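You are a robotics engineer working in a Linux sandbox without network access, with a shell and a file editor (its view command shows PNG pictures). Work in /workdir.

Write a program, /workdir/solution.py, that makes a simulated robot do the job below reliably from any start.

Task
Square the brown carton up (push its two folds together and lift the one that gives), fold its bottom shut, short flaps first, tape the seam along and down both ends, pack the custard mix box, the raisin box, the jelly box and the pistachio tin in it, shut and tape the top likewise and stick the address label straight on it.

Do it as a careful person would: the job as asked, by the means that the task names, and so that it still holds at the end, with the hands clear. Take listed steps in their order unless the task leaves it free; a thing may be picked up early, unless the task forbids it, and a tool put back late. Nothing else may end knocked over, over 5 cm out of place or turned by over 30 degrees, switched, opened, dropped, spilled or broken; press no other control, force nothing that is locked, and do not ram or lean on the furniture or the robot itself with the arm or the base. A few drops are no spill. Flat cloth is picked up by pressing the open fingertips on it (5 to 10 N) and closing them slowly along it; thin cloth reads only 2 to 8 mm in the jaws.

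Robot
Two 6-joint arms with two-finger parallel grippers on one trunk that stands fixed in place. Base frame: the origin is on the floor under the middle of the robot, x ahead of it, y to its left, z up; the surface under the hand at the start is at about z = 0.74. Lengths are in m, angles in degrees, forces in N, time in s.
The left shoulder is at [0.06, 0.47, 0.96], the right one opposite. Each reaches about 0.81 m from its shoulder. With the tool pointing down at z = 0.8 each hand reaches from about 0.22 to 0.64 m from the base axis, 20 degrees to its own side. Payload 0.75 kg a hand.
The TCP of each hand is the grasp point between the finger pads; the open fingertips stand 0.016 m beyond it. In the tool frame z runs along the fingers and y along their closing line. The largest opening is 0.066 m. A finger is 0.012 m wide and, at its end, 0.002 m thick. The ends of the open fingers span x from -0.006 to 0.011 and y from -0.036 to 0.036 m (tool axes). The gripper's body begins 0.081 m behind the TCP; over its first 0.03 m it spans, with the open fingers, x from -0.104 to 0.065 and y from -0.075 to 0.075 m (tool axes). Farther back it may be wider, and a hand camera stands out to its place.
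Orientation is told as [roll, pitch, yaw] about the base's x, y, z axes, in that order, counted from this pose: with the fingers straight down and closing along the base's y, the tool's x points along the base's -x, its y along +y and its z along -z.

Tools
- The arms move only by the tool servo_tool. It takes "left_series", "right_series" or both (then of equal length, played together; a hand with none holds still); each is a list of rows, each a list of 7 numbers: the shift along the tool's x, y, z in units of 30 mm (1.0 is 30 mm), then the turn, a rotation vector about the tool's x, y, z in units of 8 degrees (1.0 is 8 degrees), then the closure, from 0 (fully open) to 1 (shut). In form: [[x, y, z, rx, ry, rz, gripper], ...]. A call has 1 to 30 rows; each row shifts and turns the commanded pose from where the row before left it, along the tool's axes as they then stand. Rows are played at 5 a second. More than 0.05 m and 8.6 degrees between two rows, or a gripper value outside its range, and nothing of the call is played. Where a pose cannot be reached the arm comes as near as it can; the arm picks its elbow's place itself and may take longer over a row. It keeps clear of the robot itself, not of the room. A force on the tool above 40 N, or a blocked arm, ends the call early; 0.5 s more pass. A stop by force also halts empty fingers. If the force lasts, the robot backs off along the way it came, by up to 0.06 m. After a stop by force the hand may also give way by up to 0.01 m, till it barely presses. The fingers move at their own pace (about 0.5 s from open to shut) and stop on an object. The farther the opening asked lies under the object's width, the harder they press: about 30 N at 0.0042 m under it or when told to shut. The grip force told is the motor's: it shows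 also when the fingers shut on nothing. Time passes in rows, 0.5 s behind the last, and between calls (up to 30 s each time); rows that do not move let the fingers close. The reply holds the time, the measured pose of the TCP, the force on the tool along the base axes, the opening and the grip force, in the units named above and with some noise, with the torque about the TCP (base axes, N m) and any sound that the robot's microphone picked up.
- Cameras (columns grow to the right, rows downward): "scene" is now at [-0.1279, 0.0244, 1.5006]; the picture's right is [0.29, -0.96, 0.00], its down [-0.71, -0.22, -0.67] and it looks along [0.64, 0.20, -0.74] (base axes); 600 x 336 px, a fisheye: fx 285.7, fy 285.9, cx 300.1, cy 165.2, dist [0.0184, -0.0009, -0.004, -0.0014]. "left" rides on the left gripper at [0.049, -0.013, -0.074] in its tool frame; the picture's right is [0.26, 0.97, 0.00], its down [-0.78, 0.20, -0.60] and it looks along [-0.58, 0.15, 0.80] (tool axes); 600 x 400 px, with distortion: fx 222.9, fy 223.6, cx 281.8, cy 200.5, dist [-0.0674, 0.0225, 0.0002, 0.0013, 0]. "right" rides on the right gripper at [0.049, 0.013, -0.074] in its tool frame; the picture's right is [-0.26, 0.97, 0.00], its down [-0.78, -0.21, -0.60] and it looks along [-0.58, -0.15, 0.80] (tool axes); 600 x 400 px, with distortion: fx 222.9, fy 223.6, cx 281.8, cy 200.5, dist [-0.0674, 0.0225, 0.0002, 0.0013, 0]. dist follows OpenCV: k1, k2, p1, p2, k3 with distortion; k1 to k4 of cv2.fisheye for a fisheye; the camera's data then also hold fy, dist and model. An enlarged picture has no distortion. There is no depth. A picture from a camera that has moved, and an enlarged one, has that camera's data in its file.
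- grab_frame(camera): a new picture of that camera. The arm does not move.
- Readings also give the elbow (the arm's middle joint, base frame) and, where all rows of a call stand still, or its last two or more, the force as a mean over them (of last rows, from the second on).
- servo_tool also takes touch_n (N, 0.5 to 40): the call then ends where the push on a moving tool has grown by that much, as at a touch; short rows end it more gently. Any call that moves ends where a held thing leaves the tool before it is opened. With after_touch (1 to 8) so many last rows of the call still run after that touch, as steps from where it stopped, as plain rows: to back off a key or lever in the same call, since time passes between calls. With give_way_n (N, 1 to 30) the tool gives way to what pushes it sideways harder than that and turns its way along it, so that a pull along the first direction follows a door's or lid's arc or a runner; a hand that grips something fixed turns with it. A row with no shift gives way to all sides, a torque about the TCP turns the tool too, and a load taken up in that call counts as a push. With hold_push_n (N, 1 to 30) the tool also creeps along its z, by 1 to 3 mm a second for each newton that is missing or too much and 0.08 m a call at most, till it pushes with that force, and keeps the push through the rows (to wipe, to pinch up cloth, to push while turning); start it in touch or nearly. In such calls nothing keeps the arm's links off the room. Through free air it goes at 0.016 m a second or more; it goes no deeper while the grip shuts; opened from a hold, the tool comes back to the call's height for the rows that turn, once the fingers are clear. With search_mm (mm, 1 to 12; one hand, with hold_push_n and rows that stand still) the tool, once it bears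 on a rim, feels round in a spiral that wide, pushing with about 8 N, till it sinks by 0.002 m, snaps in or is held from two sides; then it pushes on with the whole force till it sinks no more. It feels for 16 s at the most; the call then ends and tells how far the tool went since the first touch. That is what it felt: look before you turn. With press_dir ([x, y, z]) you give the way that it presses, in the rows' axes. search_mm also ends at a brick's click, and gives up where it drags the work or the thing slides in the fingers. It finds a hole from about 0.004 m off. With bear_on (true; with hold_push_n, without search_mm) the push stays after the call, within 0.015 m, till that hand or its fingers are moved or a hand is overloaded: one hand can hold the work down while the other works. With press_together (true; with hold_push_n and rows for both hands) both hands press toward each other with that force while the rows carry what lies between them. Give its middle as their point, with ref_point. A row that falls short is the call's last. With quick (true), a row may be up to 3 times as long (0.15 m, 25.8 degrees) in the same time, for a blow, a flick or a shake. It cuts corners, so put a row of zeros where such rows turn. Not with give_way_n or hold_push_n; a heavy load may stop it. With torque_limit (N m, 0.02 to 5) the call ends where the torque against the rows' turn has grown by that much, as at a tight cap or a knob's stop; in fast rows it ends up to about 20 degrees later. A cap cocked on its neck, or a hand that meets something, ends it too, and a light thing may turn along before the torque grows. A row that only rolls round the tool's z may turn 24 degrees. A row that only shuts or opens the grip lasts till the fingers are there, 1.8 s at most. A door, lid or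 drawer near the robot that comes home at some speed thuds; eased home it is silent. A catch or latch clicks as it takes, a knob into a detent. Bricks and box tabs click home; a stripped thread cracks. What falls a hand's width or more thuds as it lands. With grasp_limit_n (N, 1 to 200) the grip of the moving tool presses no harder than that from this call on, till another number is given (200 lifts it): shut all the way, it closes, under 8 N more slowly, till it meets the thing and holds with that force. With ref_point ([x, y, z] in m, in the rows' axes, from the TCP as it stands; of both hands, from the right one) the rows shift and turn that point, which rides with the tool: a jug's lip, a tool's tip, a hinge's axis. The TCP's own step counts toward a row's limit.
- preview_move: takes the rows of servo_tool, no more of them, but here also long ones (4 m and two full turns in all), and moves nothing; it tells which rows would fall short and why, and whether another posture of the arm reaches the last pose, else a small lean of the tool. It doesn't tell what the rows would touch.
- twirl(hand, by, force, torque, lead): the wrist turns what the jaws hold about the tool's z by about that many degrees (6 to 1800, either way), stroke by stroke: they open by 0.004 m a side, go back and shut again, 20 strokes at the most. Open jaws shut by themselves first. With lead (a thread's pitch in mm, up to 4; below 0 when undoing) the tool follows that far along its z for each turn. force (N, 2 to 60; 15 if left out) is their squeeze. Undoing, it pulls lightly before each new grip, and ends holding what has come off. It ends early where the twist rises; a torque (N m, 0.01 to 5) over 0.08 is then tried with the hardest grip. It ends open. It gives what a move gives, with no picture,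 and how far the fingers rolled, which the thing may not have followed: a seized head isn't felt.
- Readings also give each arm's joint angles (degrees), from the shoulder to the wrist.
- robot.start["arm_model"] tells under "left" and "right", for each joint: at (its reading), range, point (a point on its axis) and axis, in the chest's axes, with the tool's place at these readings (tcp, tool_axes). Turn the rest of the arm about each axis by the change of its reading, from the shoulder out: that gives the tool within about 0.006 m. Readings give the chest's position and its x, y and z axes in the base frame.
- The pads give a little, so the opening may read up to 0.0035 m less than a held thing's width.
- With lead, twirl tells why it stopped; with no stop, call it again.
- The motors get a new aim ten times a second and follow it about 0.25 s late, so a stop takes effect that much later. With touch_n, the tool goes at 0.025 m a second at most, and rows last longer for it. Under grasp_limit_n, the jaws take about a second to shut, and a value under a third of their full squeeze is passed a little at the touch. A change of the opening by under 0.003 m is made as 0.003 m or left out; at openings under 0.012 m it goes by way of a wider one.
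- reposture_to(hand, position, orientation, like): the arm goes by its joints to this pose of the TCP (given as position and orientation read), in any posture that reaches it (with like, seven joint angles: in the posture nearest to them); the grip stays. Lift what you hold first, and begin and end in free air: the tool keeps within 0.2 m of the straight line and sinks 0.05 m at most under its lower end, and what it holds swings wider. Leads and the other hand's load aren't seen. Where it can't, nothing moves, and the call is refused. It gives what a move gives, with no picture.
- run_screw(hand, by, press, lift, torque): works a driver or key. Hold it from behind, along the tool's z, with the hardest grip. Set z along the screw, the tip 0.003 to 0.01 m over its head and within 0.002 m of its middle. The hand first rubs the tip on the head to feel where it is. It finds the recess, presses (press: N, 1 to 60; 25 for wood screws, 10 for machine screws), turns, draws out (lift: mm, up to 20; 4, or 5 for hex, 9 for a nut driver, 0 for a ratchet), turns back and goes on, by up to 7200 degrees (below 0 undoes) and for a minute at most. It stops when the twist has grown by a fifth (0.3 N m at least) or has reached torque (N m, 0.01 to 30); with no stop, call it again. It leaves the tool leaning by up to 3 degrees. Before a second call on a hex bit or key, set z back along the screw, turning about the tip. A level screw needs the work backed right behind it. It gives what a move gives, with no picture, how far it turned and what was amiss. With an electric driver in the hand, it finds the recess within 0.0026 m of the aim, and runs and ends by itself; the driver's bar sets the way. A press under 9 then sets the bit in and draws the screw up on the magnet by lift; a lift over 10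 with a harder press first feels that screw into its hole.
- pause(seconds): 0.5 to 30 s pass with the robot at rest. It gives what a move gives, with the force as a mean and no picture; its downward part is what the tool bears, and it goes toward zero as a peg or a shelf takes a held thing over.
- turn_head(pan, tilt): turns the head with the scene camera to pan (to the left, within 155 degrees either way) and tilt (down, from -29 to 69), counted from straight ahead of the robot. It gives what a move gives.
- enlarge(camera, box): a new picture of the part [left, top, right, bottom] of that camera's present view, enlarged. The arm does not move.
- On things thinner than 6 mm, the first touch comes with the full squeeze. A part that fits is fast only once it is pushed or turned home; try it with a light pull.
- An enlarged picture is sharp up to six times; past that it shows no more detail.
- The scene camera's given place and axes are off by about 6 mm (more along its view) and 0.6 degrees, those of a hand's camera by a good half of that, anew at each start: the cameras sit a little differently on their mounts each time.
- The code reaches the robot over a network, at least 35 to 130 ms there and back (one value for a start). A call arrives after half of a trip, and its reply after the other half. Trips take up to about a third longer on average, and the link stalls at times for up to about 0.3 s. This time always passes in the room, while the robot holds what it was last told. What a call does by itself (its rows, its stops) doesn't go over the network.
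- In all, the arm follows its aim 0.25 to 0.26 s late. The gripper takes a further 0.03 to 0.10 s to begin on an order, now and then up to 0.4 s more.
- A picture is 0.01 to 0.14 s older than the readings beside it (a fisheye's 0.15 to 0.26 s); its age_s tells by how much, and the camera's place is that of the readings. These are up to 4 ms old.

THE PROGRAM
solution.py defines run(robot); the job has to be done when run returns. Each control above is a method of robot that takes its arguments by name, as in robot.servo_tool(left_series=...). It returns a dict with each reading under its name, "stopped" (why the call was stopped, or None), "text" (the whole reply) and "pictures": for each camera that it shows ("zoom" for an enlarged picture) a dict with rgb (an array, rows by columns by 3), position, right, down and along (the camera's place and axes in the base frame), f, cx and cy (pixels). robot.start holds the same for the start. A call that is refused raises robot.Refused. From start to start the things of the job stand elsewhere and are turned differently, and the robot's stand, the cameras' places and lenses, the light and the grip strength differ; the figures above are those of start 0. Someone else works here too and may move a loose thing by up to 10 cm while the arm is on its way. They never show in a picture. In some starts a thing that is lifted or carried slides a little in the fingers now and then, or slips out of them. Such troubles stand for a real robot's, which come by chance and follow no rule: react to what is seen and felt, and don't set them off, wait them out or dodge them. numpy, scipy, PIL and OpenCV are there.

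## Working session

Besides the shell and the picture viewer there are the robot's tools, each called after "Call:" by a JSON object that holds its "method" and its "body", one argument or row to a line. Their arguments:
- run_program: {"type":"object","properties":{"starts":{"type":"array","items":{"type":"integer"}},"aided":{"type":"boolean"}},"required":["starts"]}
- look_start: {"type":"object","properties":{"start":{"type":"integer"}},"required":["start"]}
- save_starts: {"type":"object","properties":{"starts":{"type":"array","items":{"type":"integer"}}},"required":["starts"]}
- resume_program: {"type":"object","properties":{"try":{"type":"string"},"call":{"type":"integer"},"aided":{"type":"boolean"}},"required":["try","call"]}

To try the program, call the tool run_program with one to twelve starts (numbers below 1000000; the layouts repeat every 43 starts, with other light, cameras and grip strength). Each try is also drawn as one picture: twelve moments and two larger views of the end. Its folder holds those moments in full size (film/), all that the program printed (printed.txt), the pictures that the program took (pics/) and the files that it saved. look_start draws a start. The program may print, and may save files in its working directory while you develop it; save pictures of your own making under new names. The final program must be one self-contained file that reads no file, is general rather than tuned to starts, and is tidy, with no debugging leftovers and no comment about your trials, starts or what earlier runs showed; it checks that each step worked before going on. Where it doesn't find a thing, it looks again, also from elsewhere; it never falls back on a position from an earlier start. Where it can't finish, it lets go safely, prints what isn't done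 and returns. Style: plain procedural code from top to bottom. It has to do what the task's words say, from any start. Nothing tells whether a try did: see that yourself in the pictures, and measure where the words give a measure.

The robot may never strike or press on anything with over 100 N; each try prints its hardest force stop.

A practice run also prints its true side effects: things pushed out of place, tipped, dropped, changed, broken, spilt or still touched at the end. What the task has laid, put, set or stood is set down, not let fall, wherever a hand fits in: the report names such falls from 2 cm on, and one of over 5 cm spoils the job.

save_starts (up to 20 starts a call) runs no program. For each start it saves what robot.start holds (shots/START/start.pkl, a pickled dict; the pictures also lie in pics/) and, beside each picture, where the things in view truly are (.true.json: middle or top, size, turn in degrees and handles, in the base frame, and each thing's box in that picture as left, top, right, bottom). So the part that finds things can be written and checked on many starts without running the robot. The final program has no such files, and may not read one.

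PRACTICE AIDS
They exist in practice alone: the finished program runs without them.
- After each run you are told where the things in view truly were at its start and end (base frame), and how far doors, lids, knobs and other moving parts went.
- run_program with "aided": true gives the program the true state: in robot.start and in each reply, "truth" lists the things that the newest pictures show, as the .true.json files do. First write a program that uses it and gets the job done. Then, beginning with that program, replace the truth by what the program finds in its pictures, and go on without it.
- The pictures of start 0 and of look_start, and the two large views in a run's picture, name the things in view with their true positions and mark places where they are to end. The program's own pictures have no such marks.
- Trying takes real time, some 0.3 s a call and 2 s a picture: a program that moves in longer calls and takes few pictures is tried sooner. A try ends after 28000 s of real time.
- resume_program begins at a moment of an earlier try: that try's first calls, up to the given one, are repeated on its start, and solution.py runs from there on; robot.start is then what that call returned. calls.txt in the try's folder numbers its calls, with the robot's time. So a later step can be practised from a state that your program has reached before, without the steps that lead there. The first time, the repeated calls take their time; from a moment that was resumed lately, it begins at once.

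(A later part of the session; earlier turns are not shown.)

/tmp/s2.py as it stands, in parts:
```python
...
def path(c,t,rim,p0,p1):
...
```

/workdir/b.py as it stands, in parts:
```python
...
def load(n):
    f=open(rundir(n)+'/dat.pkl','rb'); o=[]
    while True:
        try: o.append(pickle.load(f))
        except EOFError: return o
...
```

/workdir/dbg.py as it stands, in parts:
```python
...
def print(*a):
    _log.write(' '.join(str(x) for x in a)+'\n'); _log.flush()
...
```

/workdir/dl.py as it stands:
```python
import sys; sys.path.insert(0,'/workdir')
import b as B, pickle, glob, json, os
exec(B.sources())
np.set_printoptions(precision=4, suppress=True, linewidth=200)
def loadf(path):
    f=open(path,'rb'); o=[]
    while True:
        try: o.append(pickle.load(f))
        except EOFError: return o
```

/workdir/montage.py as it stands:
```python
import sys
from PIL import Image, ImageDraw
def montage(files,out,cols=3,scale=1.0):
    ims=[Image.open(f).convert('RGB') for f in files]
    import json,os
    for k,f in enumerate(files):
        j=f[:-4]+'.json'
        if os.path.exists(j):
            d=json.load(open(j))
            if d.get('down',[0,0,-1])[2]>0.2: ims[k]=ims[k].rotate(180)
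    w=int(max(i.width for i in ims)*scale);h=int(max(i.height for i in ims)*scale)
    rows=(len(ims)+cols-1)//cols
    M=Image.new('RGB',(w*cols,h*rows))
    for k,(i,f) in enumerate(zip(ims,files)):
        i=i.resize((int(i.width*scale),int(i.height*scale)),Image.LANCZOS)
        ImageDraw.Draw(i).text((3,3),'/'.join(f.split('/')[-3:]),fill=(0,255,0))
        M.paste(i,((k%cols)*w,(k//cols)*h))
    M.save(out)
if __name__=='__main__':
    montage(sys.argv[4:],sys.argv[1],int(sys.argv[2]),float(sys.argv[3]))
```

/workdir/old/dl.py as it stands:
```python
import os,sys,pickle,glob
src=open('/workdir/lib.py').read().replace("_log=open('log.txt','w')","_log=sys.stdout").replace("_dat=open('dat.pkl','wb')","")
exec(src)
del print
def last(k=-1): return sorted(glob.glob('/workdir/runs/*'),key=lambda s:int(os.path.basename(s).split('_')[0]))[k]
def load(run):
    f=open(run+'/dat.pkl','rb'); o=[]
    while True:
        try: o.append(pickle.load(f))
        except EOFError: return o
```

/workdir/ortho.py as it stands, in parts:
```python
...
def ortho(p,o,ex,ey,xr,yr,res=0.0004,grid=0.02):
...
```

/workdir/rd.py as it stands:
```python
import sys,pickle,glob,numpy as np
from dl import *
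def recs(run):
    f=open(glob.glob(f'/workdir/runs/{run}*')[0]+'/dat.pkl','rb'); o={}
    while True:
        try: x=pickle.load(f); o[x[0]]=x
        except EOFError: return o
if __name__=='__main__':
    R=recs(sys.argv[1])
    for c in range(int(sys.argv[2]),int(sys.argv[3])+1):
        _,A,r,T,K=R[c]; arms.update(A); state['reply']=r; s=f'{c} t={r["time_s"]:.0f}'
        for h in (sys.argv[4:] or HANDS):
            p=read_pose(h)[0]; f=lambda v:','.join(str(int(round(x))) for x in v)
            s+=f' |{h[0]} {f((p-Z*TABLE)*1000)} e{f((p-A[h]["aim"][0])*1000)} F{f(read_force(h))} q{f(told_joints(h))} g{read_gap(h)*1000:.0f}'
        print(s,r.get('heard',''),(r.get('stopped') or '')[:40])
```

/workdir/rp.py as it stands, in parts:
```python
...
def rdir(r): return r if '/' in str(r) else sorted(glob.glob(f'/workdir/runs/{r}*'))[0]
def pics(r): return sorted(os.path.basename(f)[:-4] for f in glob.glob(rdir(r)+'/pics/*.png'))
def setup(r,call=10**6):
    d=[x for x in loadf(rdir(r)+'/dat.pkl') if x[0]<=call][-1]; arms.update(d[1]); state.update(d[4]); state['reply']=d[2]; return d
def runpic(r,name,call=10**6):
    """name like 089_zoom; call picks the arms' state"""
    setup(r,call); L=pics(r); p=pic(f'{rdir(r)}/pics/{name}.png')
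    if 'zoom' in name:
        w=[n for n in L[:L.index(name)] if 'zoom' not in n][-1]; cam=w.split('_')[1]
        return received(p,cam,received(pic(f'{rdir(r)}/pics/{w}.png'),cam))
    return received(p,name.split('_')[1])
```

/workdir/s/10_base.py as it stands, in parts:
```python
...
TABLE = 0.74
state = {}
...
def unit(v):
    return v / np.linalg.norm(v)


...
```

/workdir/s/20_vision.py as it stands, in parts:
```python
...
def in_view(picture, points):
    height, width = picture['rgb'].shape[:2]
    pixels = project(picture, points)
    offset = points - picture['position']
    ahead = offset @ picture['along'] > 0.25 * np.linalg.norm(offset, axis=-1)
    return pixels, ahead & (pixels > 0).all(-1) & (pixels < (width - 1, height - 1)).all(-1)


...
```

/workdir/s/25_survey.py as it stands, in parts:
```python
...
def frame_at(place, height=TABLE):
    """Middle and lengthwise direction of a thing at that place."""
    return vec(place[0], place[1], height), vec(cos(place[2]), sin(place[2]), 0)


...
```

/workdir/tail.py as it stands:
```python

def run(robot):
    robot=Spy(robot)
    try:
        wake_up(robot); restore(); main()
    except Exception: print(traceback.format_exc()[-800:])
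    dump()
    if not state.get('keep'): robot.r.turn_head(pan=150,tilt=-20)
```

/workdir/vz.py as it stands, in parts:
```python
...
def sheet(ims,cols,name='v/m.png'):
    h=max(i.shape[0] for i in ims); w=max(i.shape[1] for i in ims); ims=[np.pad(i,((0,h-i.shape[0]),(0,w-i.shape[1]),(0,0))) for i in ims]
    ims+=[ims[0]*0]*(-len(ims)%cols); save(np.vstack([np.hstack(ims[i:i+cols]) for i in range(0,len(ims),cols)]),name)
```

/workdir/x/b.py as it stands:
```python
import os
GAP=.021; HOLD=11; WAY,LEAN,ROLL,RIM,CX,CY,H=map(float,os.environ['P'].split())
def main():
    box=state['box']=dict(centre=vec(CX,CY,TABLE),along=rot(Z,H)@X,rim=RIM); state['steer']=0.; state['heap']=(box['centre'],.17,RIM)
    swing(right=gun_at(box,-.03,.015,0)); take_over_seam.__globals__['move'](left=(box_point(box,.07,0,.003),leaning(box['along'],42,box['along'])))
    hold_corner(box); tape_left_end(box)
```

View /workdir/v/m.png

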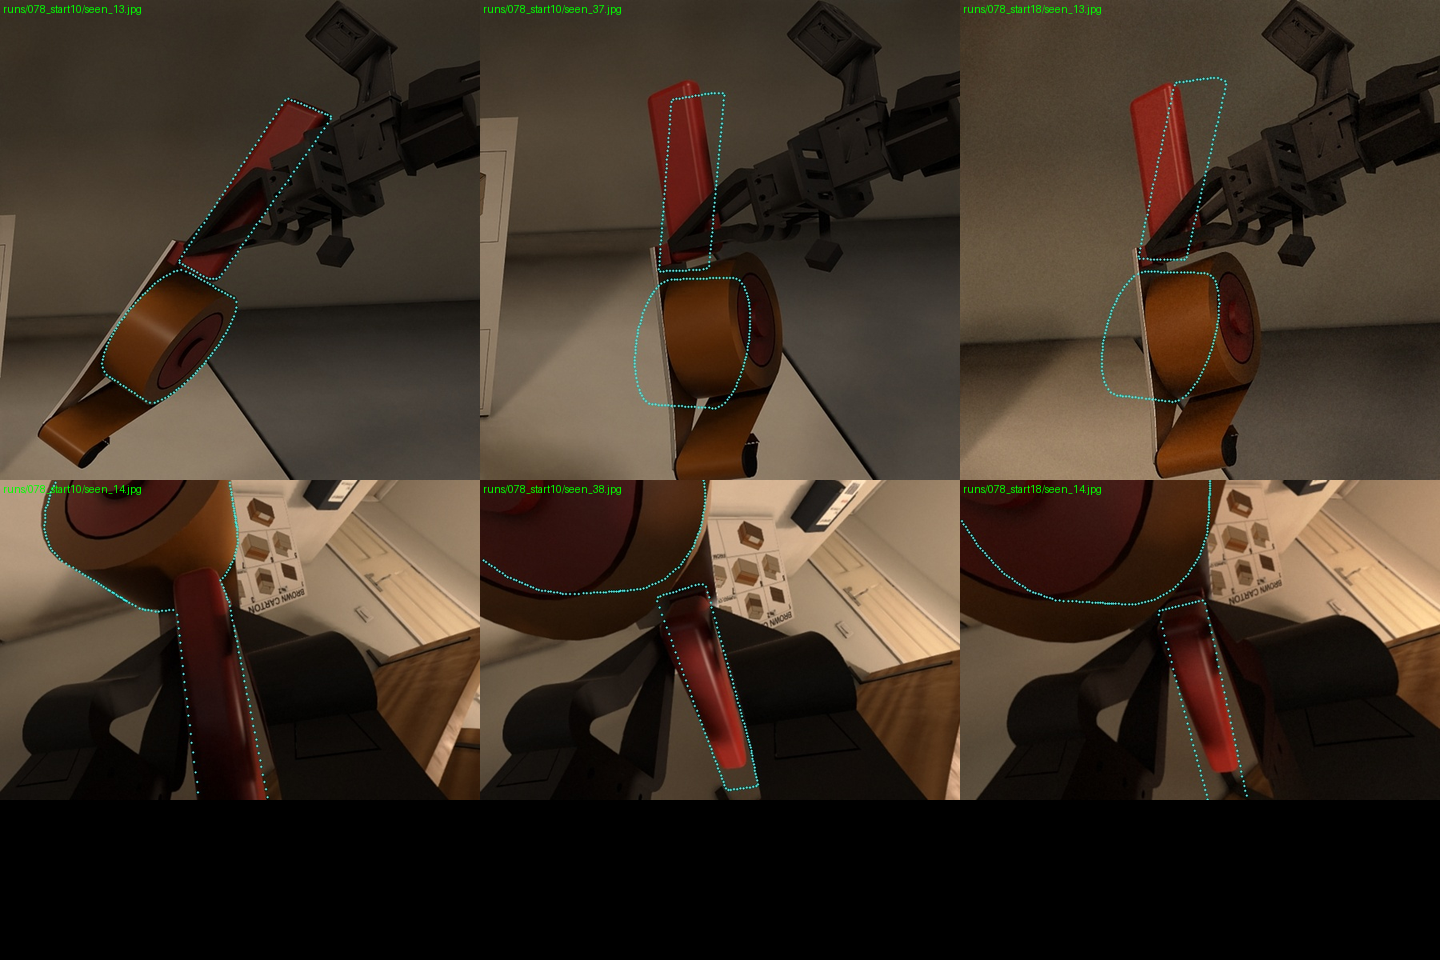

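```bash
cd /workdir && ls runs/078_start3/pics | tail -30; cat ortho.py | head -30; cat vz.py rp.py | head -60; python3 - <<'E'
import json
for t in json.load(open('shots/3/pics/000_scene.true.json')) if __import__('os').path.exists('shots/3/pics/000_scene.true.json') else []:
    if 'gun' in str(t): print(t)
E
ls shots/3 shots/3/pics; cat runs/078_start3/printed.txt | head -20
```

```text
085_scene.json
085_scene.png
086_zoom.json
086_zoom.png
089_scene.json
089_scene.png
090_zoom.json
090_zoom.png
118_scene.json
118_scene.png
119_zoom.json
119_zoom.png
131_scene.json
131_scene.png
132_zoom.json
132_zoom.png
171_scene.json
171_scene.png
172_zoom.json
172_zoom.png
174_right.json
174_right.png
177_right.json
177_right.png
185_scene.json
185_scene.png
186_zoom.json
186_zoom.png
187_right.json
187_right.png
from dl import *
import json
from PIL import Image
def pic(path):
    d=json.load(open(path.replace('.png','.json'))); d={k:(np.array(v,float) if isinstance(v,list) and k in('position','right','down','along','dist') else v) for k,v in d.items()}
    d['rgb']=np.array(Image.open(path).convert('RGB')); return d
def ortho(p,o,ex,ey,xr,yr,res=0.0004,grid=0.02):
    xs=np.arange(xr[0],xr[1],res); ys=np.arange(yr[1],yr[0],-res); A,B=np.meshgrid(xs,ys)
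    uv=project(p,o+A[...,None]*ex+B[...,None]*ey).astype(np.float32)
    im=cv2.remap(p['rgb'],uv[...,0],uv[...,1],cv2.INTER_LINEAR)
    if grid:
        ov=im.copy()
        for x in np.arange(np.ceil(xr[0]/grid),xr[1]/grid)*grid:
            c=int((x-xr[0])/res); cv2.line(ov,(c,0),(c,len(ys)),(0,255,255),1); cv2.putText(im,str(int(round(x*1000))),(c+2,12),0,.35,(0,0,255))
        for y in np.arange(np.ceil(yr[0]/grid),yr[1]/grid)*grid:
            c=int((yr[1]-y)/res); cv2.line(ov,(0,c),(len(xs),c),(0,255,255),1); cv2.putText(im,str(int(round(y*1000))),(2,c-2),0,.35,(0,0,255))
        im=(im*.7+ov*.3).astype(np.uint8)
    return im
def save(im,name='v/m.png'): Image.fromarray(im).save('/workdir/'+name)
from cal import *
COL={'custard mix box':'yellow','raisin box':'purple','jelly box':'red','pistachio tin':'green'}
def tshape(things,carton=True):
    S=[]
    for t in things:
        if t['name'] in COL:
            top=vec(*t['centre'])+Z*t['size'][2]/2
            S.append((COL[t['name']],drum(top,Z,.0275,.043) if 'tin' in t['name'] else block(top,vec(cos(t['yaw']),sin(t['yaw']),0),t['size'])))
        if t['name']=='brown carton' and carton:
            a=-vec(cos(t['yaw']),sin(t['yaw']),0); S.append(('brown',block(vec(*t['centre'][:2],.75)-a*.075,a,(.364,.264,.01))))
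    return S
def draw(p,shape,reach=.004,scale=1,crop=0):
    im=cv2.resize(p['rgb'],None,fx=scale,fy=scale,interpolation=cv2.INTER_CUBIC)
    f,n=contour(p,shape,3)
    if not f: return im
    P=project(p,contour_points(shape,f))
    for u,v in (P+.5)*scale-.5: cv2.circle(im,(int(round(u)),int(round(v))),0,(0,255,255),-1)
    for u,v in (match_edges(p,shape,reach)[2]+.5)*scale-.5: cv2.circle(im,(int(round(u)),int(round(v))),0,(0,0,255),-1)
    if crop:
        c=((P.min(0)+P.max(0))/2*scale).astype(int); im=np.pad(im,((crop,crop),(crop,crop),(0,0)))[c[1]+crop//2:c[1]+crop*3//2,c[0]+crop//2:c[0]+crop*3//2]
    return im
def sheet(ims,cols,name='v/m.png'):
    h=max(i.shape[0] for i in ims); w=max(i.shape[1] for i in ims); ims=[np.pad(i,((0,h-i.shape[0]),(0,w-i.shape[1]),(0,0))) for i in ims]
    ims+=[ims[0]*0]*(-len(ims)%cols); save(np.vstack([np.hstack(ims[i:i+cols]) for i in range(0,len(ims),cols)]),name)
from vz import *
def rdir(r): return r if '/' in str(r) else sorted(glob.glob(f'/workdir/runs/{r}*'))[0]
def pics(r): return sorted(os.path.basename(f)[:-4] for f in glob.glob(rdir(r)+'/pics/*.png'))
def setup(r,call=10**6):
    d=[x for x in loadf(rdir(r)+'/dat.pkl') if x[0]<=call][-1]; arms.update(d[1]); state.update(d[4]); state['reply']=d[2]; return d
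def runpic(r,name,call=10**6):
    """name like 089_zoom; call picks the arms' state"""
    setup(r,call); L=pics(r); p=pic(f'{rdir(r)}/pics/{name}.png')
    if 'zoom' in name:
        w=[n for n in L[:L.index(name)] if 'zoom' not in n][-1]; cam=w.split('_')[1]
        return received(p,cam,received(pic(f'{rdir(r)}/pics/{w}.png'),cam))
    return received(p,name.split('_')[1])
shots/3:
pics
start.pkl

shots/3/pics:
000_left.json
000_left.png
000_left.true.json
000_right.json
000_right.png
000_right.true.json
000_scene.json
000_scene.png
000_scene.true.json
```

```bash
cd /workdir && python3 - <<'E'
from rp import *
r='078_start3'
p=runpic(r,'174_right',147)
pl=state['places']['tape gun']; print(pl)
mid,al=frame_at(pl,TABLE+0.054)
ims=[]
for nm,c in (('174_right',147),):
    p=runpic(r,nm,c)
    ims.append(ortho(p,mid,al,np.cross(Z,al),(0.02,0.2),(-0.09,0.08),res=0.0003,grid=0.01))
L=pics(r); print(L[:60])
p=runpic(r,[n for n in L if 'zoom' in n][8],60)
ims.append(ortho(p,mid,al,np.cross(Z,al),(0.02,0.2),(-0.09,0.08),res=0.0003,grid=0.01))
sheet(ims,2)
print([ (k,v) for k,v in setup(r,159)[3].items() if 'gun' in k or 'tape' in k])
E
```

```text
[ 0.4522 -0.5975 19.8355]
['000_left', '000_right', '000_scene', '004_scene', '005_zoom', '006_scene', '007_zoom', '008_scene', '009_zoom', '010_scene', '011_zoom', '012_scene', '013_zoom', '014_scene', '015_zoom', '019_left', '022_left', '026_left', '029_left', '031_left', '034_left', '036_left', '040_right', '043_right', '046_right', '049_right', '053_right', '056_right', '058_right', '061_scene', '062_zoom', '063_zoom', '064_zoom', '065_scene', '066_zoom', '067_scene', '068_zoom', '073_scene', '074_zoom', '083_scene', '084_zoom', '085_scene', '086_zoom', '089_scene', '090_zoom', '118_scene', '119_zoom', '131_scene', '132_zoom',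 '171_scene', '172_zoom', '174_right', '177_right', '185_scene', '186_zoom', '187_right']
[('red tape gun', {'name': 'red tape gun', 'centre': [0.541, -0.472, 1.067], 'size': [0.307, 0.125, 0.058], 'yaw': 118.0, 'tilt': 91, 'foot_top_z': [0.901, 1.233], 'handles': [[0.547, -0.486, 1.161]]})]
```

View /workdir/v/m.png

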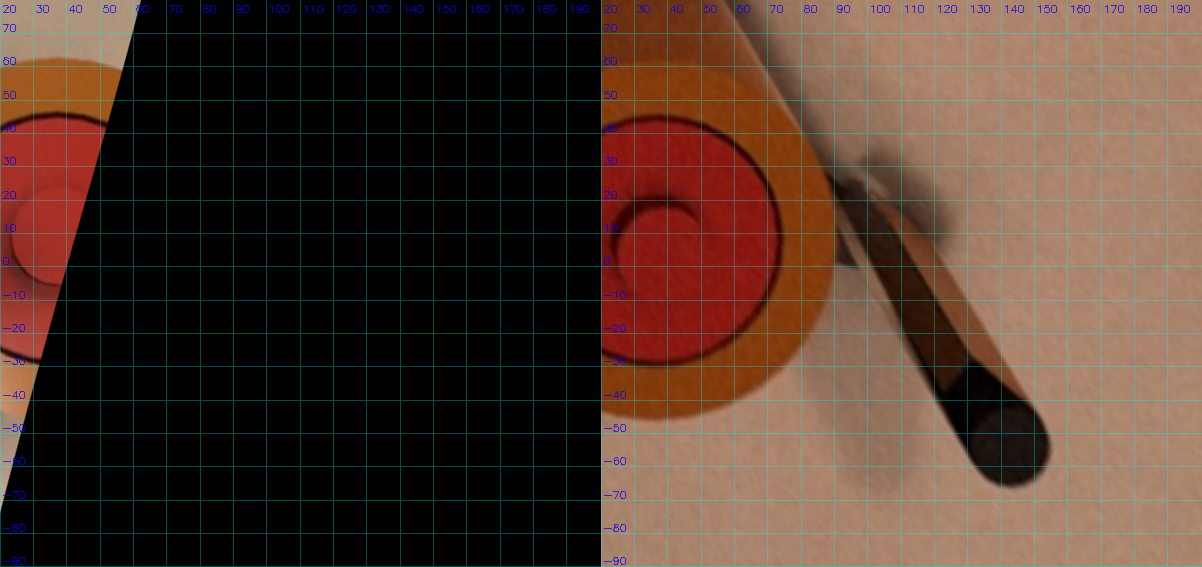

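```bash
cd /workdir && python3 - <<'E'
from rp import *
ims=[]
for r in ('078_start10','078_start18','078_start7'):
    setup(r,60); pl=state['places']['tape gun']; mid,al=frame_at(pl,TABLE+0.04)
    best=[]
    for n in pics(r)[:33]:
        if 'right' not in n or n.startswith('000'): continue
        p=pic(f'{rdir(r)}/pics/{n}.png'); tip=mid+al*.13
        px,ok=in_view(p,tip[None]); d=p['position']-tip
        if ok[0]: best.append((unit(d)[2]-np.linalg.norm(d),n,p))
    for s,n,p in sorted(best,key=lambda b:-b[0])[:1]:
        print(r,n,s); ims.append(ortho(p,mid,al,np.cross(Z,al),(0.03,0.18),(-0.09,0.08),res=0.0003,grid=0.01))
sheet(ims,3)
E
```

```text
078_start10 060_right 0.45803277979961293
078_start18 044_right 0.5957873241630915
078_start7 056_right 0.32900403625418123
```

View /workdir/v/m.png

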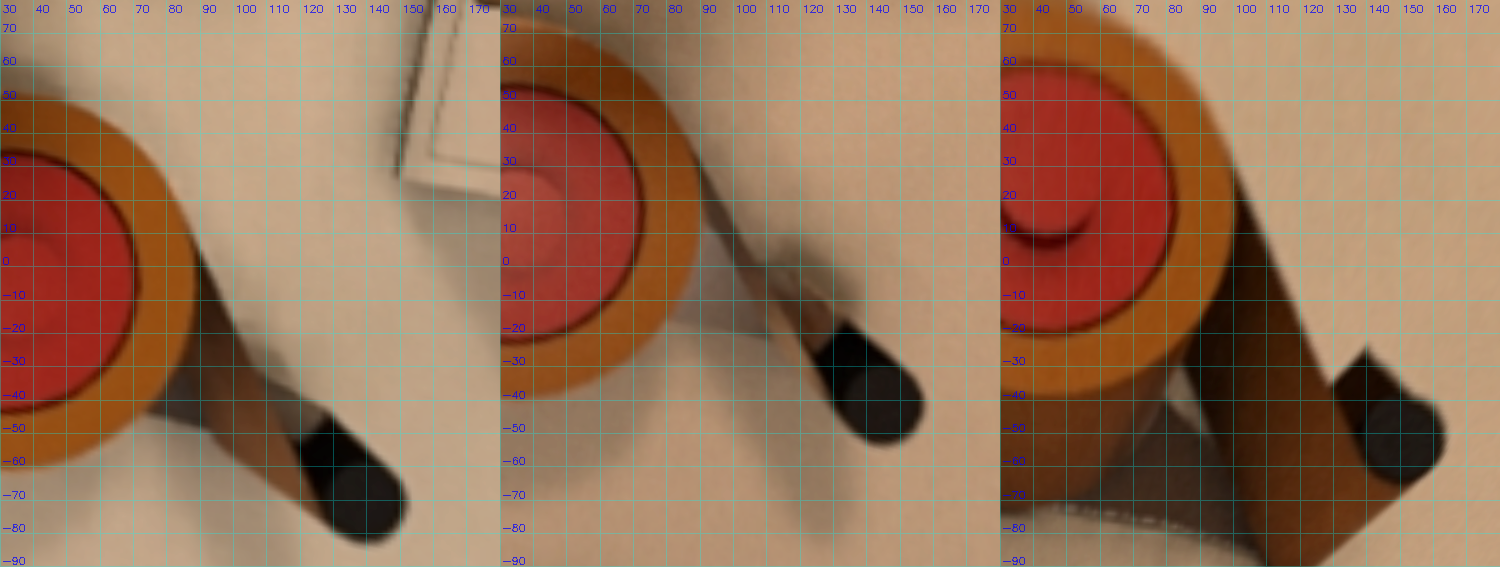

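```bash
cd /workdir && for R in $(ls -d runs/* | sort -V); do if grep -q snap $R/log.txt 2>/dev/null; then echo "## $R"; grep -B4 -A1 snap $R/log.txt | cut -c1-150 | sed 's/L[0-9-]*,[0-9-]*,[0-9]* //; s/0.04199999999999[0-9]*/0.042/; s/c=.*//'; fi; done | tail -90
```

```text
   R 18 {'heard': 'rip'}
[19] top roller=341,-254,190 dP=-2,0,0 dR=1,2,-10 gap=0.0241 l=90 r=90 f=90 b=90 w=89.3 
   R 22 {'heard': 'snap'}
[23] top roller=291,-129,200 dP=-7,0,-1 dR=-1,17,2 gap=0.0223 l=90 r=90 f=90 b=90 w=89.3 
## runs/042_start19
[15] top roller=340,-161,196 dP=-1,2,-1 dR=5,1,0 gap=0.0218 l=90 r=90 f=90 b=90 w=89.3 
   R 16 {'heard': 'rip'}
[16] top roller=342,-138,195 dP=-1,2,-1 dR=5,1,0 gap=0.0218 l=90 r=90 f=90 b=90 w=89.3 
[17] lifted |r 364,-173,410 e-3,3,-7 F0,-2,-6
   R 18 {'heard': 'snap'}
[18] away |r 366,-432,439 e-2,-6,3 F2,2,-1
## runs/043_start19
[11] -0.02 4 roller=339,-259,159 dP=-1,0,-1 dR=0,0,-1 gap=0.0219 l=90 r=90 f=90 b=90 w=89.3 
   R 12 {'heard': 'rip'}
[12] -0.01 5 roller=340,-261,168 dP=-2,0,0 dR=-1,0,-3 gap=0.0221 l=90 r=90 f=90 b=90 w=89.3 
[14] lifted |r 356,-333,376 e-3,0,-5 F-2,-1,-6
   R 15 {'heard': 'snap'}
[15] away |r 421,-379,399 e1,1,-1 F-4,-2,-6
## runs/045_start19
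[24] 4 roller=338,-259,156 dP=-1,1,-1 dR=2,0,-1 gap=0.0219 l=90 r=90 f=90 b=90 w=89.3 
[26] back |r 357,-350,428 e-1,-2,-3 F-1,-2,-7
   R 29 {'heard': 'rip'}
[30] 5 roller=340,-260,156 dP=-2,1,-1 dR=1,0,-2 gap=0.0221 l=90 r=90 f=90 b=90 w=89.3 
   R 32 {'heard': 'snap'}
[32] back |r 356,-349,429 e-2,-2,-2 F-2,-2,-8
## runs/046_start19
[5] 8 roller=345,-208,196 dP=0,-1,0 dR=-2,1,1 gap=0.0218 l=90 r=90 f=90 b=90 w=89.3 
[7] 2 roller=346,-183,196 dP=-1,-2,0 dR=-3,1,1 gap=0.0218 l=90 r=90 f=90 b=90 w=89.3 
[9] +2 roller=350,-165,197 dP=-2,-3,1 dR=-6,1,0 gap=0.0218 l=90 r=90 f=90 b=90 w=89.3 
[11] +8 roller=347,-138,202 dP=-2,-2,0 dR=-2,1,0 gap=0.0218 l=90 r=90 f=90 b=90 w=89.3 
   R 13 {'heard': 'snap'}
[13] +15 roller=351,-114,209 dP=-2,-3,0 dR=-6,1,1 gap=0.0218 l=90 r=90 f=90 b=90 w=89.3 
## runs/047_start19
   R 5 {'heard': 'rip'}
[5] 0.08 roller=353,-55,195 dP=-1,-1,1 dR=-2,1,0 gap=0.0218 l=90 r=90 f=90 b=90 w=89.3 
   R 6 {'heard': 'rip'}
[6] 0.105 roller=340,-19,178 dP=-1,-1,2 dR=-2,1,0 gap=0.0219 l=90 r=90 f=90 b=90 w=89.3 
   R 9 {'heard': 'snap'}
[9] edge roller=355,-17,169 dP=0,-2,3 dR=-4,1,0 gap=0.0218 l=90 r=90 f=90 b=90 w=89.3 
## runs/051_start19
[4] -0.02 8 uvz=122,-5,-30 e=-9,6,8 dP=-9,6,-1 dR=0,2,5 
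   R 5 {'heard': 'rip'}
[5] -0.04 8 uvz=123,-5,-52 e=-10,5,8 dP=-9,6,-1 dR=0,2,5 
[6] -0.04 10 uvz=123,-4,-59 e=-14,7,4 dP=-10,6,-1 dR=0,3,7 
   R 7 {'heard': 'snap'}
[7] cut 40 uvz=126,-6,-55 e=-11,7,3 dP=-10,5,-2 dR=-3,3,7 
## runs/069_start19
[79] 0.122 -0.02 rip uvz=77,2,13 e=-34,23,18 dR=-1,-2,1 
   R 80 {'heard': 'rip'}
[80] 0.122 -0.044 rip uvz=63,-1,13 e=-33,23,21 dR=-1,-4,7 
[81] 0.122 -0.044  uvz=58,-7,14 e=-23,19,23 dR=-8,-6,9 
   R 82 {'heard': 'snap'}
[82] 0.122 -0.044 snap uvz=126,-98,-8 e=-20,10,9 dR=-6,-30,-3 
[83] 0.15 -0.04  uvz=183,-100,-13 e=-2,4,8 dR=-7,-30,-4 
## runs/071_start19
[9] 0.124 -0.004  132,1,-6 true=137,-5,-11 dR=0,-1,0 
[10] 0.126 -0.012  133,2,-9 true=136,-4,-13 dR=0,-1,0 
[11] 0.122 -0.012 rip 109,1,-8 true=121,-3,-20 dR=0,0,-4 
[12] 0.122 -0.052000000000000005 rip, rip 107,1,-40 true=121,-6,-54 dR=-1,-1,-5 
[13] 0.122 -0.052000000000000005 snap, rip, snap 106,-1,-46 true=123,-8,-58 dR=0,-1,-5 
[14] 0.15 -0.04  152,0,-38 true=172,-5,-49 dR=-1,0,-5 
## runs/072_start19
[8] 0.108 0.012  119,1,6 true=123,-6,2 dR=0,-1,0 
[9] 0.124 -0.004  132,1,-6 true=136,-5,-10 dR=0,-1,0 
[10] 0.126 -0.012  131,3,-10 true=135,-3,-15 dR=0,-1,0 
[11] 0.122 -0.012 rip 109,0,-8 true=121,-7,-19 dR=-1,-1,-3 
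[12] 0.122 -0.052000000000000005 rip, snap, rip 106,0,-40 true=120,-6,-54 dR=-1,-1,-5 
[13] 0.122 -0.052000000000000005 snap 106,-1,-46 true=122,-7,-58 dR=0,-1,-5 
[14] 0.15 -0.04  152,0,-39 true=171,-6,-50 dR=0,-1,-5 
## runs/076_start19
[163] 0.122 -0.012 rip 113,0,-10 true=121,-7,-20 dR=-1,-1,-3 
[164] 0.122 -0.05 rip 111,-1,-41 true=120,-5,-53 dR=-1,0,-4 
[165] 0.122 -0.042  106,1,-37 true=122,-4,-49 dR=-1,0,-5 
[166] 0.122 -0.042  108,1,-37 true=124,-4,-47 dR=-2,0,-4 
[167] 0.122 -0.042 snap 111,0,-37 true=128,-4,-46 dR=-1,0,-4 
[168] 0.145 -0.032  151,-2,-29 true=168,-8,-40 dR=-1,-1,-4 
--
[442] 0.124 -0.004  128,4,-5 true=132,-10,-6 dR=-1,-1,1 
[443] 0.126 -0.012  128,3,-7 true=131,-12,-10 dR=0,-1,0 
[444] 0.122 -0.012 rip 109,0,-7 true=121,-15,-18 dR=0,-1,-4 
[445] 0.122 -0.05 rip, rip 108,1,-38 true=122,-12,-51 dR=0,-1,-5 
[446] 0.122 -0.042 snap, rip, snap, rip 103,0,-35 true=123,-14,-47 dR=-1,-1,-6 
[447] 0.145 -0.032  145,0,-29 true=164,-13,-40 dR=-1,-1,-5 
## runs/078_start10
[189] 0.122 -0.012 rip 114,2,-4 true=121,-2,-15 dR=0,-1,-3 
[190] 0.122 -0.05 rip, rip 113,1,-37 true=120,-1,-47 dR=0,0,-3 
[191] 0.122 -0.042  110,1,-33 true=121,-1,-42 dR=0,0,-4 
[192] 0.122 -0.042  112,0,-33 true=124,-3,-41 dR=0,0,-3 
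[193] 0.122 -0.042 snap 115,0,-32 true=129,-4,-38 dR=-1,-1,-4 
[194] 0.145 -0.032  155,-2,-23 true=166,-6,-32 dR=0,-1,-3 
```

```bash
cd /workdir && python3 rd.py 078_start3 181 187 right; python3 rd.py 078_start10 188 194 right; tail -5 runs/078_start3/calls.txt | cut -c1-300; python3 - <<'E'
from rp import *
d=setup('078_start10',460)
for k,v in d[3].items(): print(k, {a:b for a,b in v.items() if a not in('name','box')} if 'carton' not in k else '')
E
```

```text
181 t=381 |r 257,20,289 e-3,1,0 F0,-9,-5 q88,40,56,-61,100,33 g22  
182 t=382 |r 271,10,286 e10,-5,-3 F-1,13,-4 q87,40,58,-62,100,32 g23 rip 
183 t=385 |r 270,6,253 e11,-8,2 F-4,5,-2 q87,40,63,-61,97,38 g23 rip 
184 t=389 |r 285,-20,282 e10,-8,-3 F1,7,-4 q84,28,73,-55,89,41 g23  
185 t=391 |r 295,-37,297 e8,-7,-1 F0,10,-4 q81,21,79,-50,84,43 g23  
186 t=393 |r 305,-60,313 e3,-6,3 F0,9,-1 q77,12,86,-45,75,45 g23  
187 t=396 |r 319,-84,324 e0,-4,7 F0,9,2 q71,3,93,-39,66,44 g23  
188 t=406 |r 257,21,300 e-2,2,13 F0,-6,-6 q89,40,53,-63,102,35 g22  
189 t=408 |r 269,9,296 e9,-5,8 F-2,12,-4 q88,39,56,-64,102,34 g22 rip 
190 t=410 |r 269,9,263 e10,-5,13 F-2,2,-3 q88,41,60,-63,100,39 g22 rip, rip 
191 t=414 |r 285,-18,293 e10,-6,8 F0,8,-5 q84,28,71,-56,92,43 g22  
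192 t=416 |r 293,-37,307 e8,-6,9 F2,8,-4 q82,20,77,-52,86,46 g22  
193 t=418 |r 305,-61,320 e5,-6,11 F0,10,-3 q78,11,85,-46,78,48 g22 snap 
194 t=422 |r 264,0,315 e-3,1,13 F1,-7,-5 q86,27,66,-53,92,44 g22  
184 388.6 s servo_tool
185 390.8 s servo_tool
186 393.4 s servo_tool
187 395.9 s servo_tool
188 398.8 s turn_head
brown carton 
custard mix box {'centre': [0.39, -0.258, 0.768], 'size': [0.095, 0.052, 0.042], 'yaw': -57.0, 'tilt': 0, 'foot_top_z': [0.747, 0.789]}
brown carton inside 
raisin box {'centre': [0.341, -0.184, 0.805], 'size': [0.072, 0.046, 0.03], 'yaw': 123.0, 'tilt': 0, 'foot_top_z': [0.79, 0.82]}
jelly box {'centre': [0.389, -0.258, 0.803], 'size': [0.078, 0.05, 0.028], 'yaw': -56.0, 'tilt': 0, 'foot_top_z': [0.789, 0.817]}
pistachio tin {'centre': [0.338, -0.18, 0.769], 'size': [0.055, 0.055, 0.043], 'yaw': 34.0, 'tilt': 0, 'foot_top_z': [0.747, 0.79]}
address label {'centre': [0.572, 0.15, 0.815], 'size': [0.076, 0.114, 0.0], 'yaw': -90.0, 'tilt': 0, 'foot_top_z': [0.814, 0.816]}
goods board {'centre': [0.348, 0.2, 0.745], 'size': [0.24, 0.21, 0.01], 'yaw': -90.0, 'tilt': 0, 'foot_top_z': [0.74, 0.75]}
brown carton left bottom flap 
brown carton front bottom flap 
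label feeder {'centre': [0.598, 0.15, 0.777], 'size': [0.12, 0.118, 0.075], 'yaw': -90.0, 'tilt': 0, 'foot_top_z': [0.74, 0.815]}
brown carton back bottom flap 
brown carton left wall 
brown carton back wall 
brown carton left top flap 
brown carton front top flap 
red tape gun {'centre': [0.468, -0.494, 0.966], 'size': [0.307, 0.125, 0.058], 'yaw': 10.0, 'tilt': 2, 'foot_top_z': [0.932, 1.0], 'handles': [[0.379, -0.527, 0.968]]}
brown carton right bottom flap 
brown carton back top flap 
carton leaflet 
brown carton right top flap 
brown carton right wall 
```

```bash
cd /workdir && ls v runs/00[1-5]*/pics | head -70; grep -l -i leaflet x/*.py old/* 2>/dev/null
```

```text
runs/002_start1/pics:
000_left.json
000_left.png
000_right.json
000_right.png
000_scene.json
000_scene.png

runs/003_start0/pics:
000_left.json
000_left.png
000_right.json
000_right.png
000_scene.json
000_scene.png
003_scene.json
003_scene.png
004_zoom.json
004_zoom.png
005_zoom.json
005_zoom.png
006_zoom.json
006_zoom.png
007_zoom.json
007_zoom.png
008_zoom.json
008_zoom.png
009_zoom.json
009_zoom.png
010_zoom.json
010_zoom.png
011_zoom.json
011_zoom.png
012_zoom.json
012_zoom.png

runs/004_start0/pics:
000_left.json
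000_left.png
000_right.json
000_right.png
000_scene.json
000_scene.png
007_scene.json
007_scene.png
008_zoom.json
008_zoom.png
010_right.json
010_right.png
011_zoom.json
011_zoom.png
013_right.json
013_right.png
014_zoom.json
014_zoom.png
017_right.json
017_right.png
018_zoom.json
018_zoom.png
022_right.json
022_right.png
023_zoom.json
023_zoom.png
024_scene.json
024_scene.png
025_zoom.json
025_zoom.png
028_scene.json
028_scene.png
029_zoom.json
```

```bash
cd /workdir && python3 montage.py v/m.png 5 0.45 runs/003_start0/pics/*zoom.png
```

```text
(no output)
```

View /workdir/v/m.png

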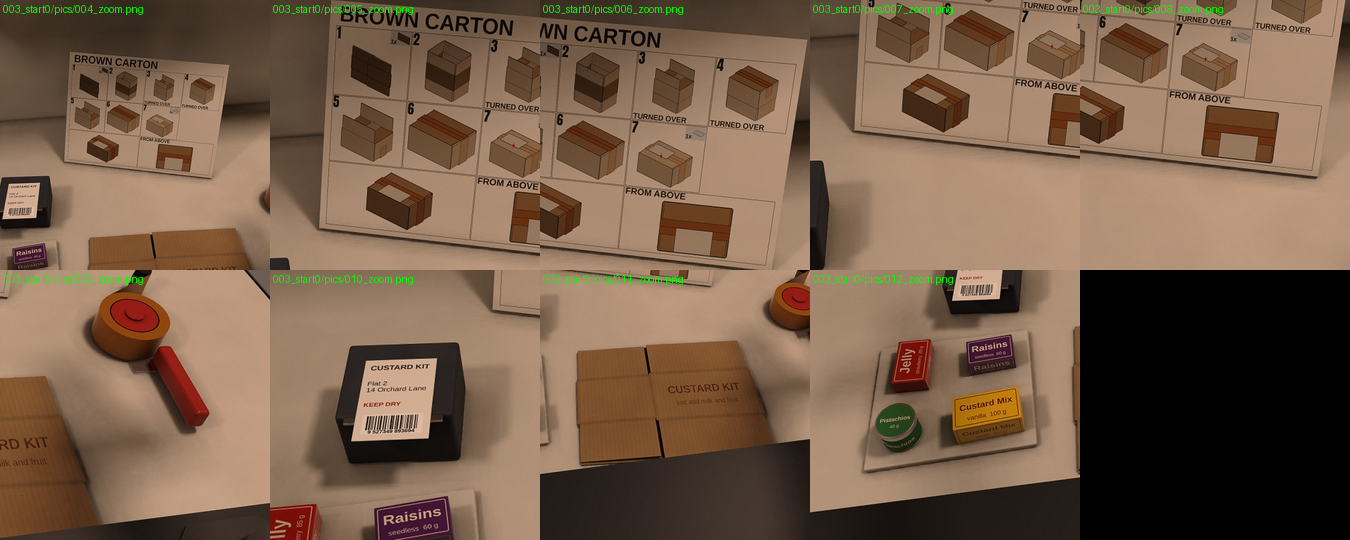

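```bash
cd /workdir && sed -i 's/^def rundir(n): .*/def rundir(n): return glob.glob(f"\/workdir\/runs\/{n}" if "_" in n else f"\/workdir\/runs\/{int(n):03d}_*")[0]/' b.py; sed -n '/stage 2/,$p' runs/078_start17/log.txt | grep -v '^  lies' | cut -c1-250 | head -34; python3 rd.py 078_start17 119 127 left; python3 rd.py 078_start3 118 126 left; grep -h 'stands\|seen 10' runs/078_*/log.txt | cut -c1-100
```

```text
== stage 2 at [101] t=211.1
[105] pinch 0.0031 |r 303,-132,161 e2,0,0 F-1,-1,3
[112] seen 10 scene 378,-208 [121.9  -0.7  -2.6  -2.6  -2.4  -1.2] 0.82 231
[112] stands l=0 r=-0 f=0 b=-1 w=89.6 c=379,-207,916 -58 |r 303,-642,257 e3,-2,-3 F4,-3,1
== stage 3 at [112] t=236.6
[117] 0 l=3 r=2 f=0 b=-1 w=89.6 c=380,-210,916 -58 |l 318,-114,236 e-2,1,-3 F-3,6,0 |r 417,-274,247 e-1,-3,0 F2,0,-2
[118] 20 l=22 r=21 f=0 b=-1 w=88.9 c=381,-210,917 -58 |l 330,-133,234 e-1,0,-1 F-4,9,2 |r 407,-255,245 e2,-4,2 F6,-3,0
[119] 45 l=47 r=43 f=0 b=-1 w=88.9 c=381,-210,917 -58 |l 340,-151,220 e-2,-1,1 F-3,6,5 |r 395,-236,231 e2,-3,0 F3,-1,4
[120] 70 l=73 r=59 f=-3 b=-1 w=86.5 c=383,-204,916 -55 |l 346,-161,200 e12,4,4 F-2,8,7 |r 399,-215,217 e0,-1,-1 F-3,-4,2
[121] 97 l=99 r=74 f=-2 b=-1 w=87.4 c=387,-203,916 -54 |l 322,-176,178 e1,-3,4 F-1,3,7 |r 406,-197,200 e-2,0,-2 F-4,-5,3
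[122] 97 l=101 r=95 f=-2 b=-1 w=87.4 c=388,-202,916 -54 |r 405,-194,173 e1,-1,-1 F1,0,4
[123] l=96 r=96 f=-2 b=-1 w=87.4 c=387,-202,916 -54 |l 274,-96,230 e0,1,-3 F1,-7,-2
SHORT 124 [('left hand out of reach, approached as far as the arm can', "row 14 (row 14: the arm can't take that pose from this posture; short by 0.001 m and 4.0 degrees)")]
   R 124 {'left hand out of reach, approached as far as the arm can': "row 14 (row 14: the arm can't take that pose from this posture; short by 0.001 m and 4.0 degrees)"}
[128] pinch 0.0032 l=97 r=96 f=-1 b=-1 w=87.5 c=383,-204,916 -51 |l 268,-186,189 e-10,9,-38 F-1,4,2
[129] l=115 r=88 f=26 b=-1 w=92.4 c=388,-224,938 -58 |l 283,-186,221 e-28,-12,14 F-4,-3,13
[130] l=94 r=84 f=28 b=-4 w=89.9 c=406,-219,937 -58 |r 440,-177,254 e-1,-1,5 F-6,-4,3
[131] -2.390050094753031 l=94 r=84 f=29 b=-3 w=89.5 c=401,-220,936 -59 |l 297,-180,216 e-14,-5,9 F-1,-3,15 |r 423,-187,245 e0,-1,-5 F8,3,2
[132] 6.804974952623485 l=92 r=83 f=30 b=-2 w=89.3 c=406,-217,937 -58 |l 303,-178,217 e-9,-3,11 F-8,-1,19 |r 412,-194,243 e-3,-3,-6 F8,4,0
[133] 15 l=92 r=83 f=30 b=-2 w=89.3 c=401,-219,936 -59 |l 297,-179,215 e-14,-5,8 F-8,-4,17 |r 405,-198,242 e-2,-2,-8 F11,6,2
[134] 30 l=93 r=83 f=31 b=-2 w=89.2 c=392,-224,934 -60 |l 288,-182,209 e-24,-8,2 F-7,-7,14 |r 392,-204,238 e-3,-1,-6 F10,8,4
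[135] 42 l=93 r=84 f=32 b=-2 w=89.1 c=383,-227,932 -61 |l 280,-184,202 e-32,-10,-4 F-6,-9,12 |r 383,-209,231 e-3,0,-6 F10,9,5
[136] 52 l=94 r=83 f=34 b=-3 w=88.4 c=375,-230,928 -63 |l 272,-185,196 e-39,-11,-11 F-6,-9,8 |r 381,-212,221 e-1,0,-1 F10,8,9
[137] l=97 r=83 f=36 b=-3 w=88.1 c=369,-234,926 -64 |l 268,-186,194 e-44,-11,-13 F-8,-4,3 |r 382,-214,218 e1,-1,3 F10,5,14
[139] l=86 r=72 f=14 b=-1 w=88.0 c=381,-206,916 -82 |l 277,-78,217 e0,4,-8 F2,-4,-3
[140] l=77 r=77 f=12 b=-1 w=89.9 c=384,-212,916 -82 |r 384,-214,176 e3,-1,-7 F2,0,17
[148] seen 11 scene 371,-230 [131.9  -2. ] 0.25 32
[151] seen 12 scene 371,-229 [131.3  -2.4] 0.27 35
[154] seen 13 right 390,-210 [100.   -3.7] 0.70 85
[158] seen 14 right 502,-411 [-1.6] 0.82 107
[162] gun 0.0225 |l 332,-149,167 e-10,0,-17 F-2,-3,14 |r 461,-425,9 e0,2,-1 F0,-1,3
            ~^^
  File "solution.py", line 1544, in seal
    tape_right_end(box)
119 t=255 |l 340,-151,220 e-2,-1,1 F-3,6,5 q69,35,71,-32,23,-140 g0  
120 t=257 |l 346,-161,200 e12,4,4 F-2,8,7 q69,39,68,-35,23,-136 g0  
121 t=259 |l 322,-176,178 e1,-3,4 F-1,3,7 q72,42,69,-42,22,-128 g0  
122 t=260 |l 322,-176,176 e0,-2,2 F-1,0,4 q72,42,69,-42,22,-128 g0  
123 t=263 |l 274,-96,230 e0,1,-3 F1,-7,-2 q74,21,93,-52,22,-116 g0  
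124 t=267 |l 194,-141,234 e-80,-44,1 F0,1,1 q77,22,95,-16,0,-74 g66  
125 t=268 |l 194,-141,234 e-44,-11,-14 F0,2,2 q77,22,95,-16,0,-74 g66  
126 t=270 |l 238,-129,243 e0,0,-5 F1,0,2 q80,24,99,58,-28,-48 g66  
127 t=272 |l 261,-189,189 e-18,6,-38 F-1,5,2 q79,40,81,68,-24,-57 g66  
118 t=247 |l 348,-163,199 e11,5,3 F-3,8,6 q70,40,67,-38,24,-133 g0  
119 t=249 |l 324,-177,175 e0,-2,1 F0,1,6 q72,43,67,-44,23,-126 g0  
120 t=251 |l 324,-177,174 e0,-1,0 F1,-1,4 q72,43,67,-45,23,-125 g0  
121 t=254 |l 276,-98,231 e0,2,-3 F2,-6,-1 q75,22,92,-53,23,-114 g0  
122 t=260 |l 241,-132,249 e-35,-32,16 F0,1,1 q81,25,98,59,-29,-49 g66  
123 t=261 |l 241,-132,249 e1,2,1 F0,0,1 q81,25,98,59,-29,-49 g66  
124 t=263 |l 281,-198,227 e-1,0,0 F-1,6,1 q77,39,77,66,-22,-60 g66  
125 t=264 |l 286,-197,227 e4,1,0 F-1,4,3 q77,39,77,66,-22,-59 g3  
126 t=269 |l 315,-177,211 e0,0,4 F0,-2,3 q67,39,86,-4,-27,59 g3  
[100] seen 10 scene 350,-146 [86.4] 0.76 203
[113] seen 10 scene 379,-208 [122.1  -1.6  -2.5  -2.2  -1.4  -1.4] 0.86 242
[113] stands l=0 r=-0 f=0 b=-1 w=88.5 c=376,-207,916 -58 |r 300,-639,255 e0,1,-5 F3,-2,2
[250] stands l=-0 r=0 f=-1 b=1 w=89.6 c=377,-211,748 -58 |r 294,-639,256 e-6,1,-4 F4,-2,0
[105] seen 10 scene 377,-41 [130.5] 0.84 214
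[112] seen 10 scene 378,-208 [121.9  -0.7  -2.6  -2.6  -2.4  -1.2] 0.82 231
[112] stands l=0 r=-0 f=0 b=-1 w=89.6 c=379,-207,916 -58 |r 303,-642,257 e3,-2,-3 F4,-3,1
[107] seen 10 scene 378,-208 [122.3  -1.   -2.6  -2.3  -1.6  -1.6] 0.86 253
[107] stands l=0 r=-0 f=0 b=-1 w=89.2 c=375,-205,916 -57 |r 300,-638,257 e0,2,-3 F5,-3,1
[110] seen 10 scene 382,-210 [122.8  -0.9  -2.8  -2.8  -2.1  -1.3] 0.82 237
[110] stands l=0 r=-0 f=0 b=-1 w=89.4 c=381,-208,916 -57 |r 300,-641,257 e0,-1,-3 F3,-3,2
[111] seen 10 scene 381,-211 [122.5  -0.8  -3.9  -2.5  -2.8  -0.6] 0.85 245
[111] stands l=0 r=-0 f=0 b=-1 w=89.4 c=387,-210,916 -58 |r 299,-640,257 e-1,0,-3 F3,-3,2
```

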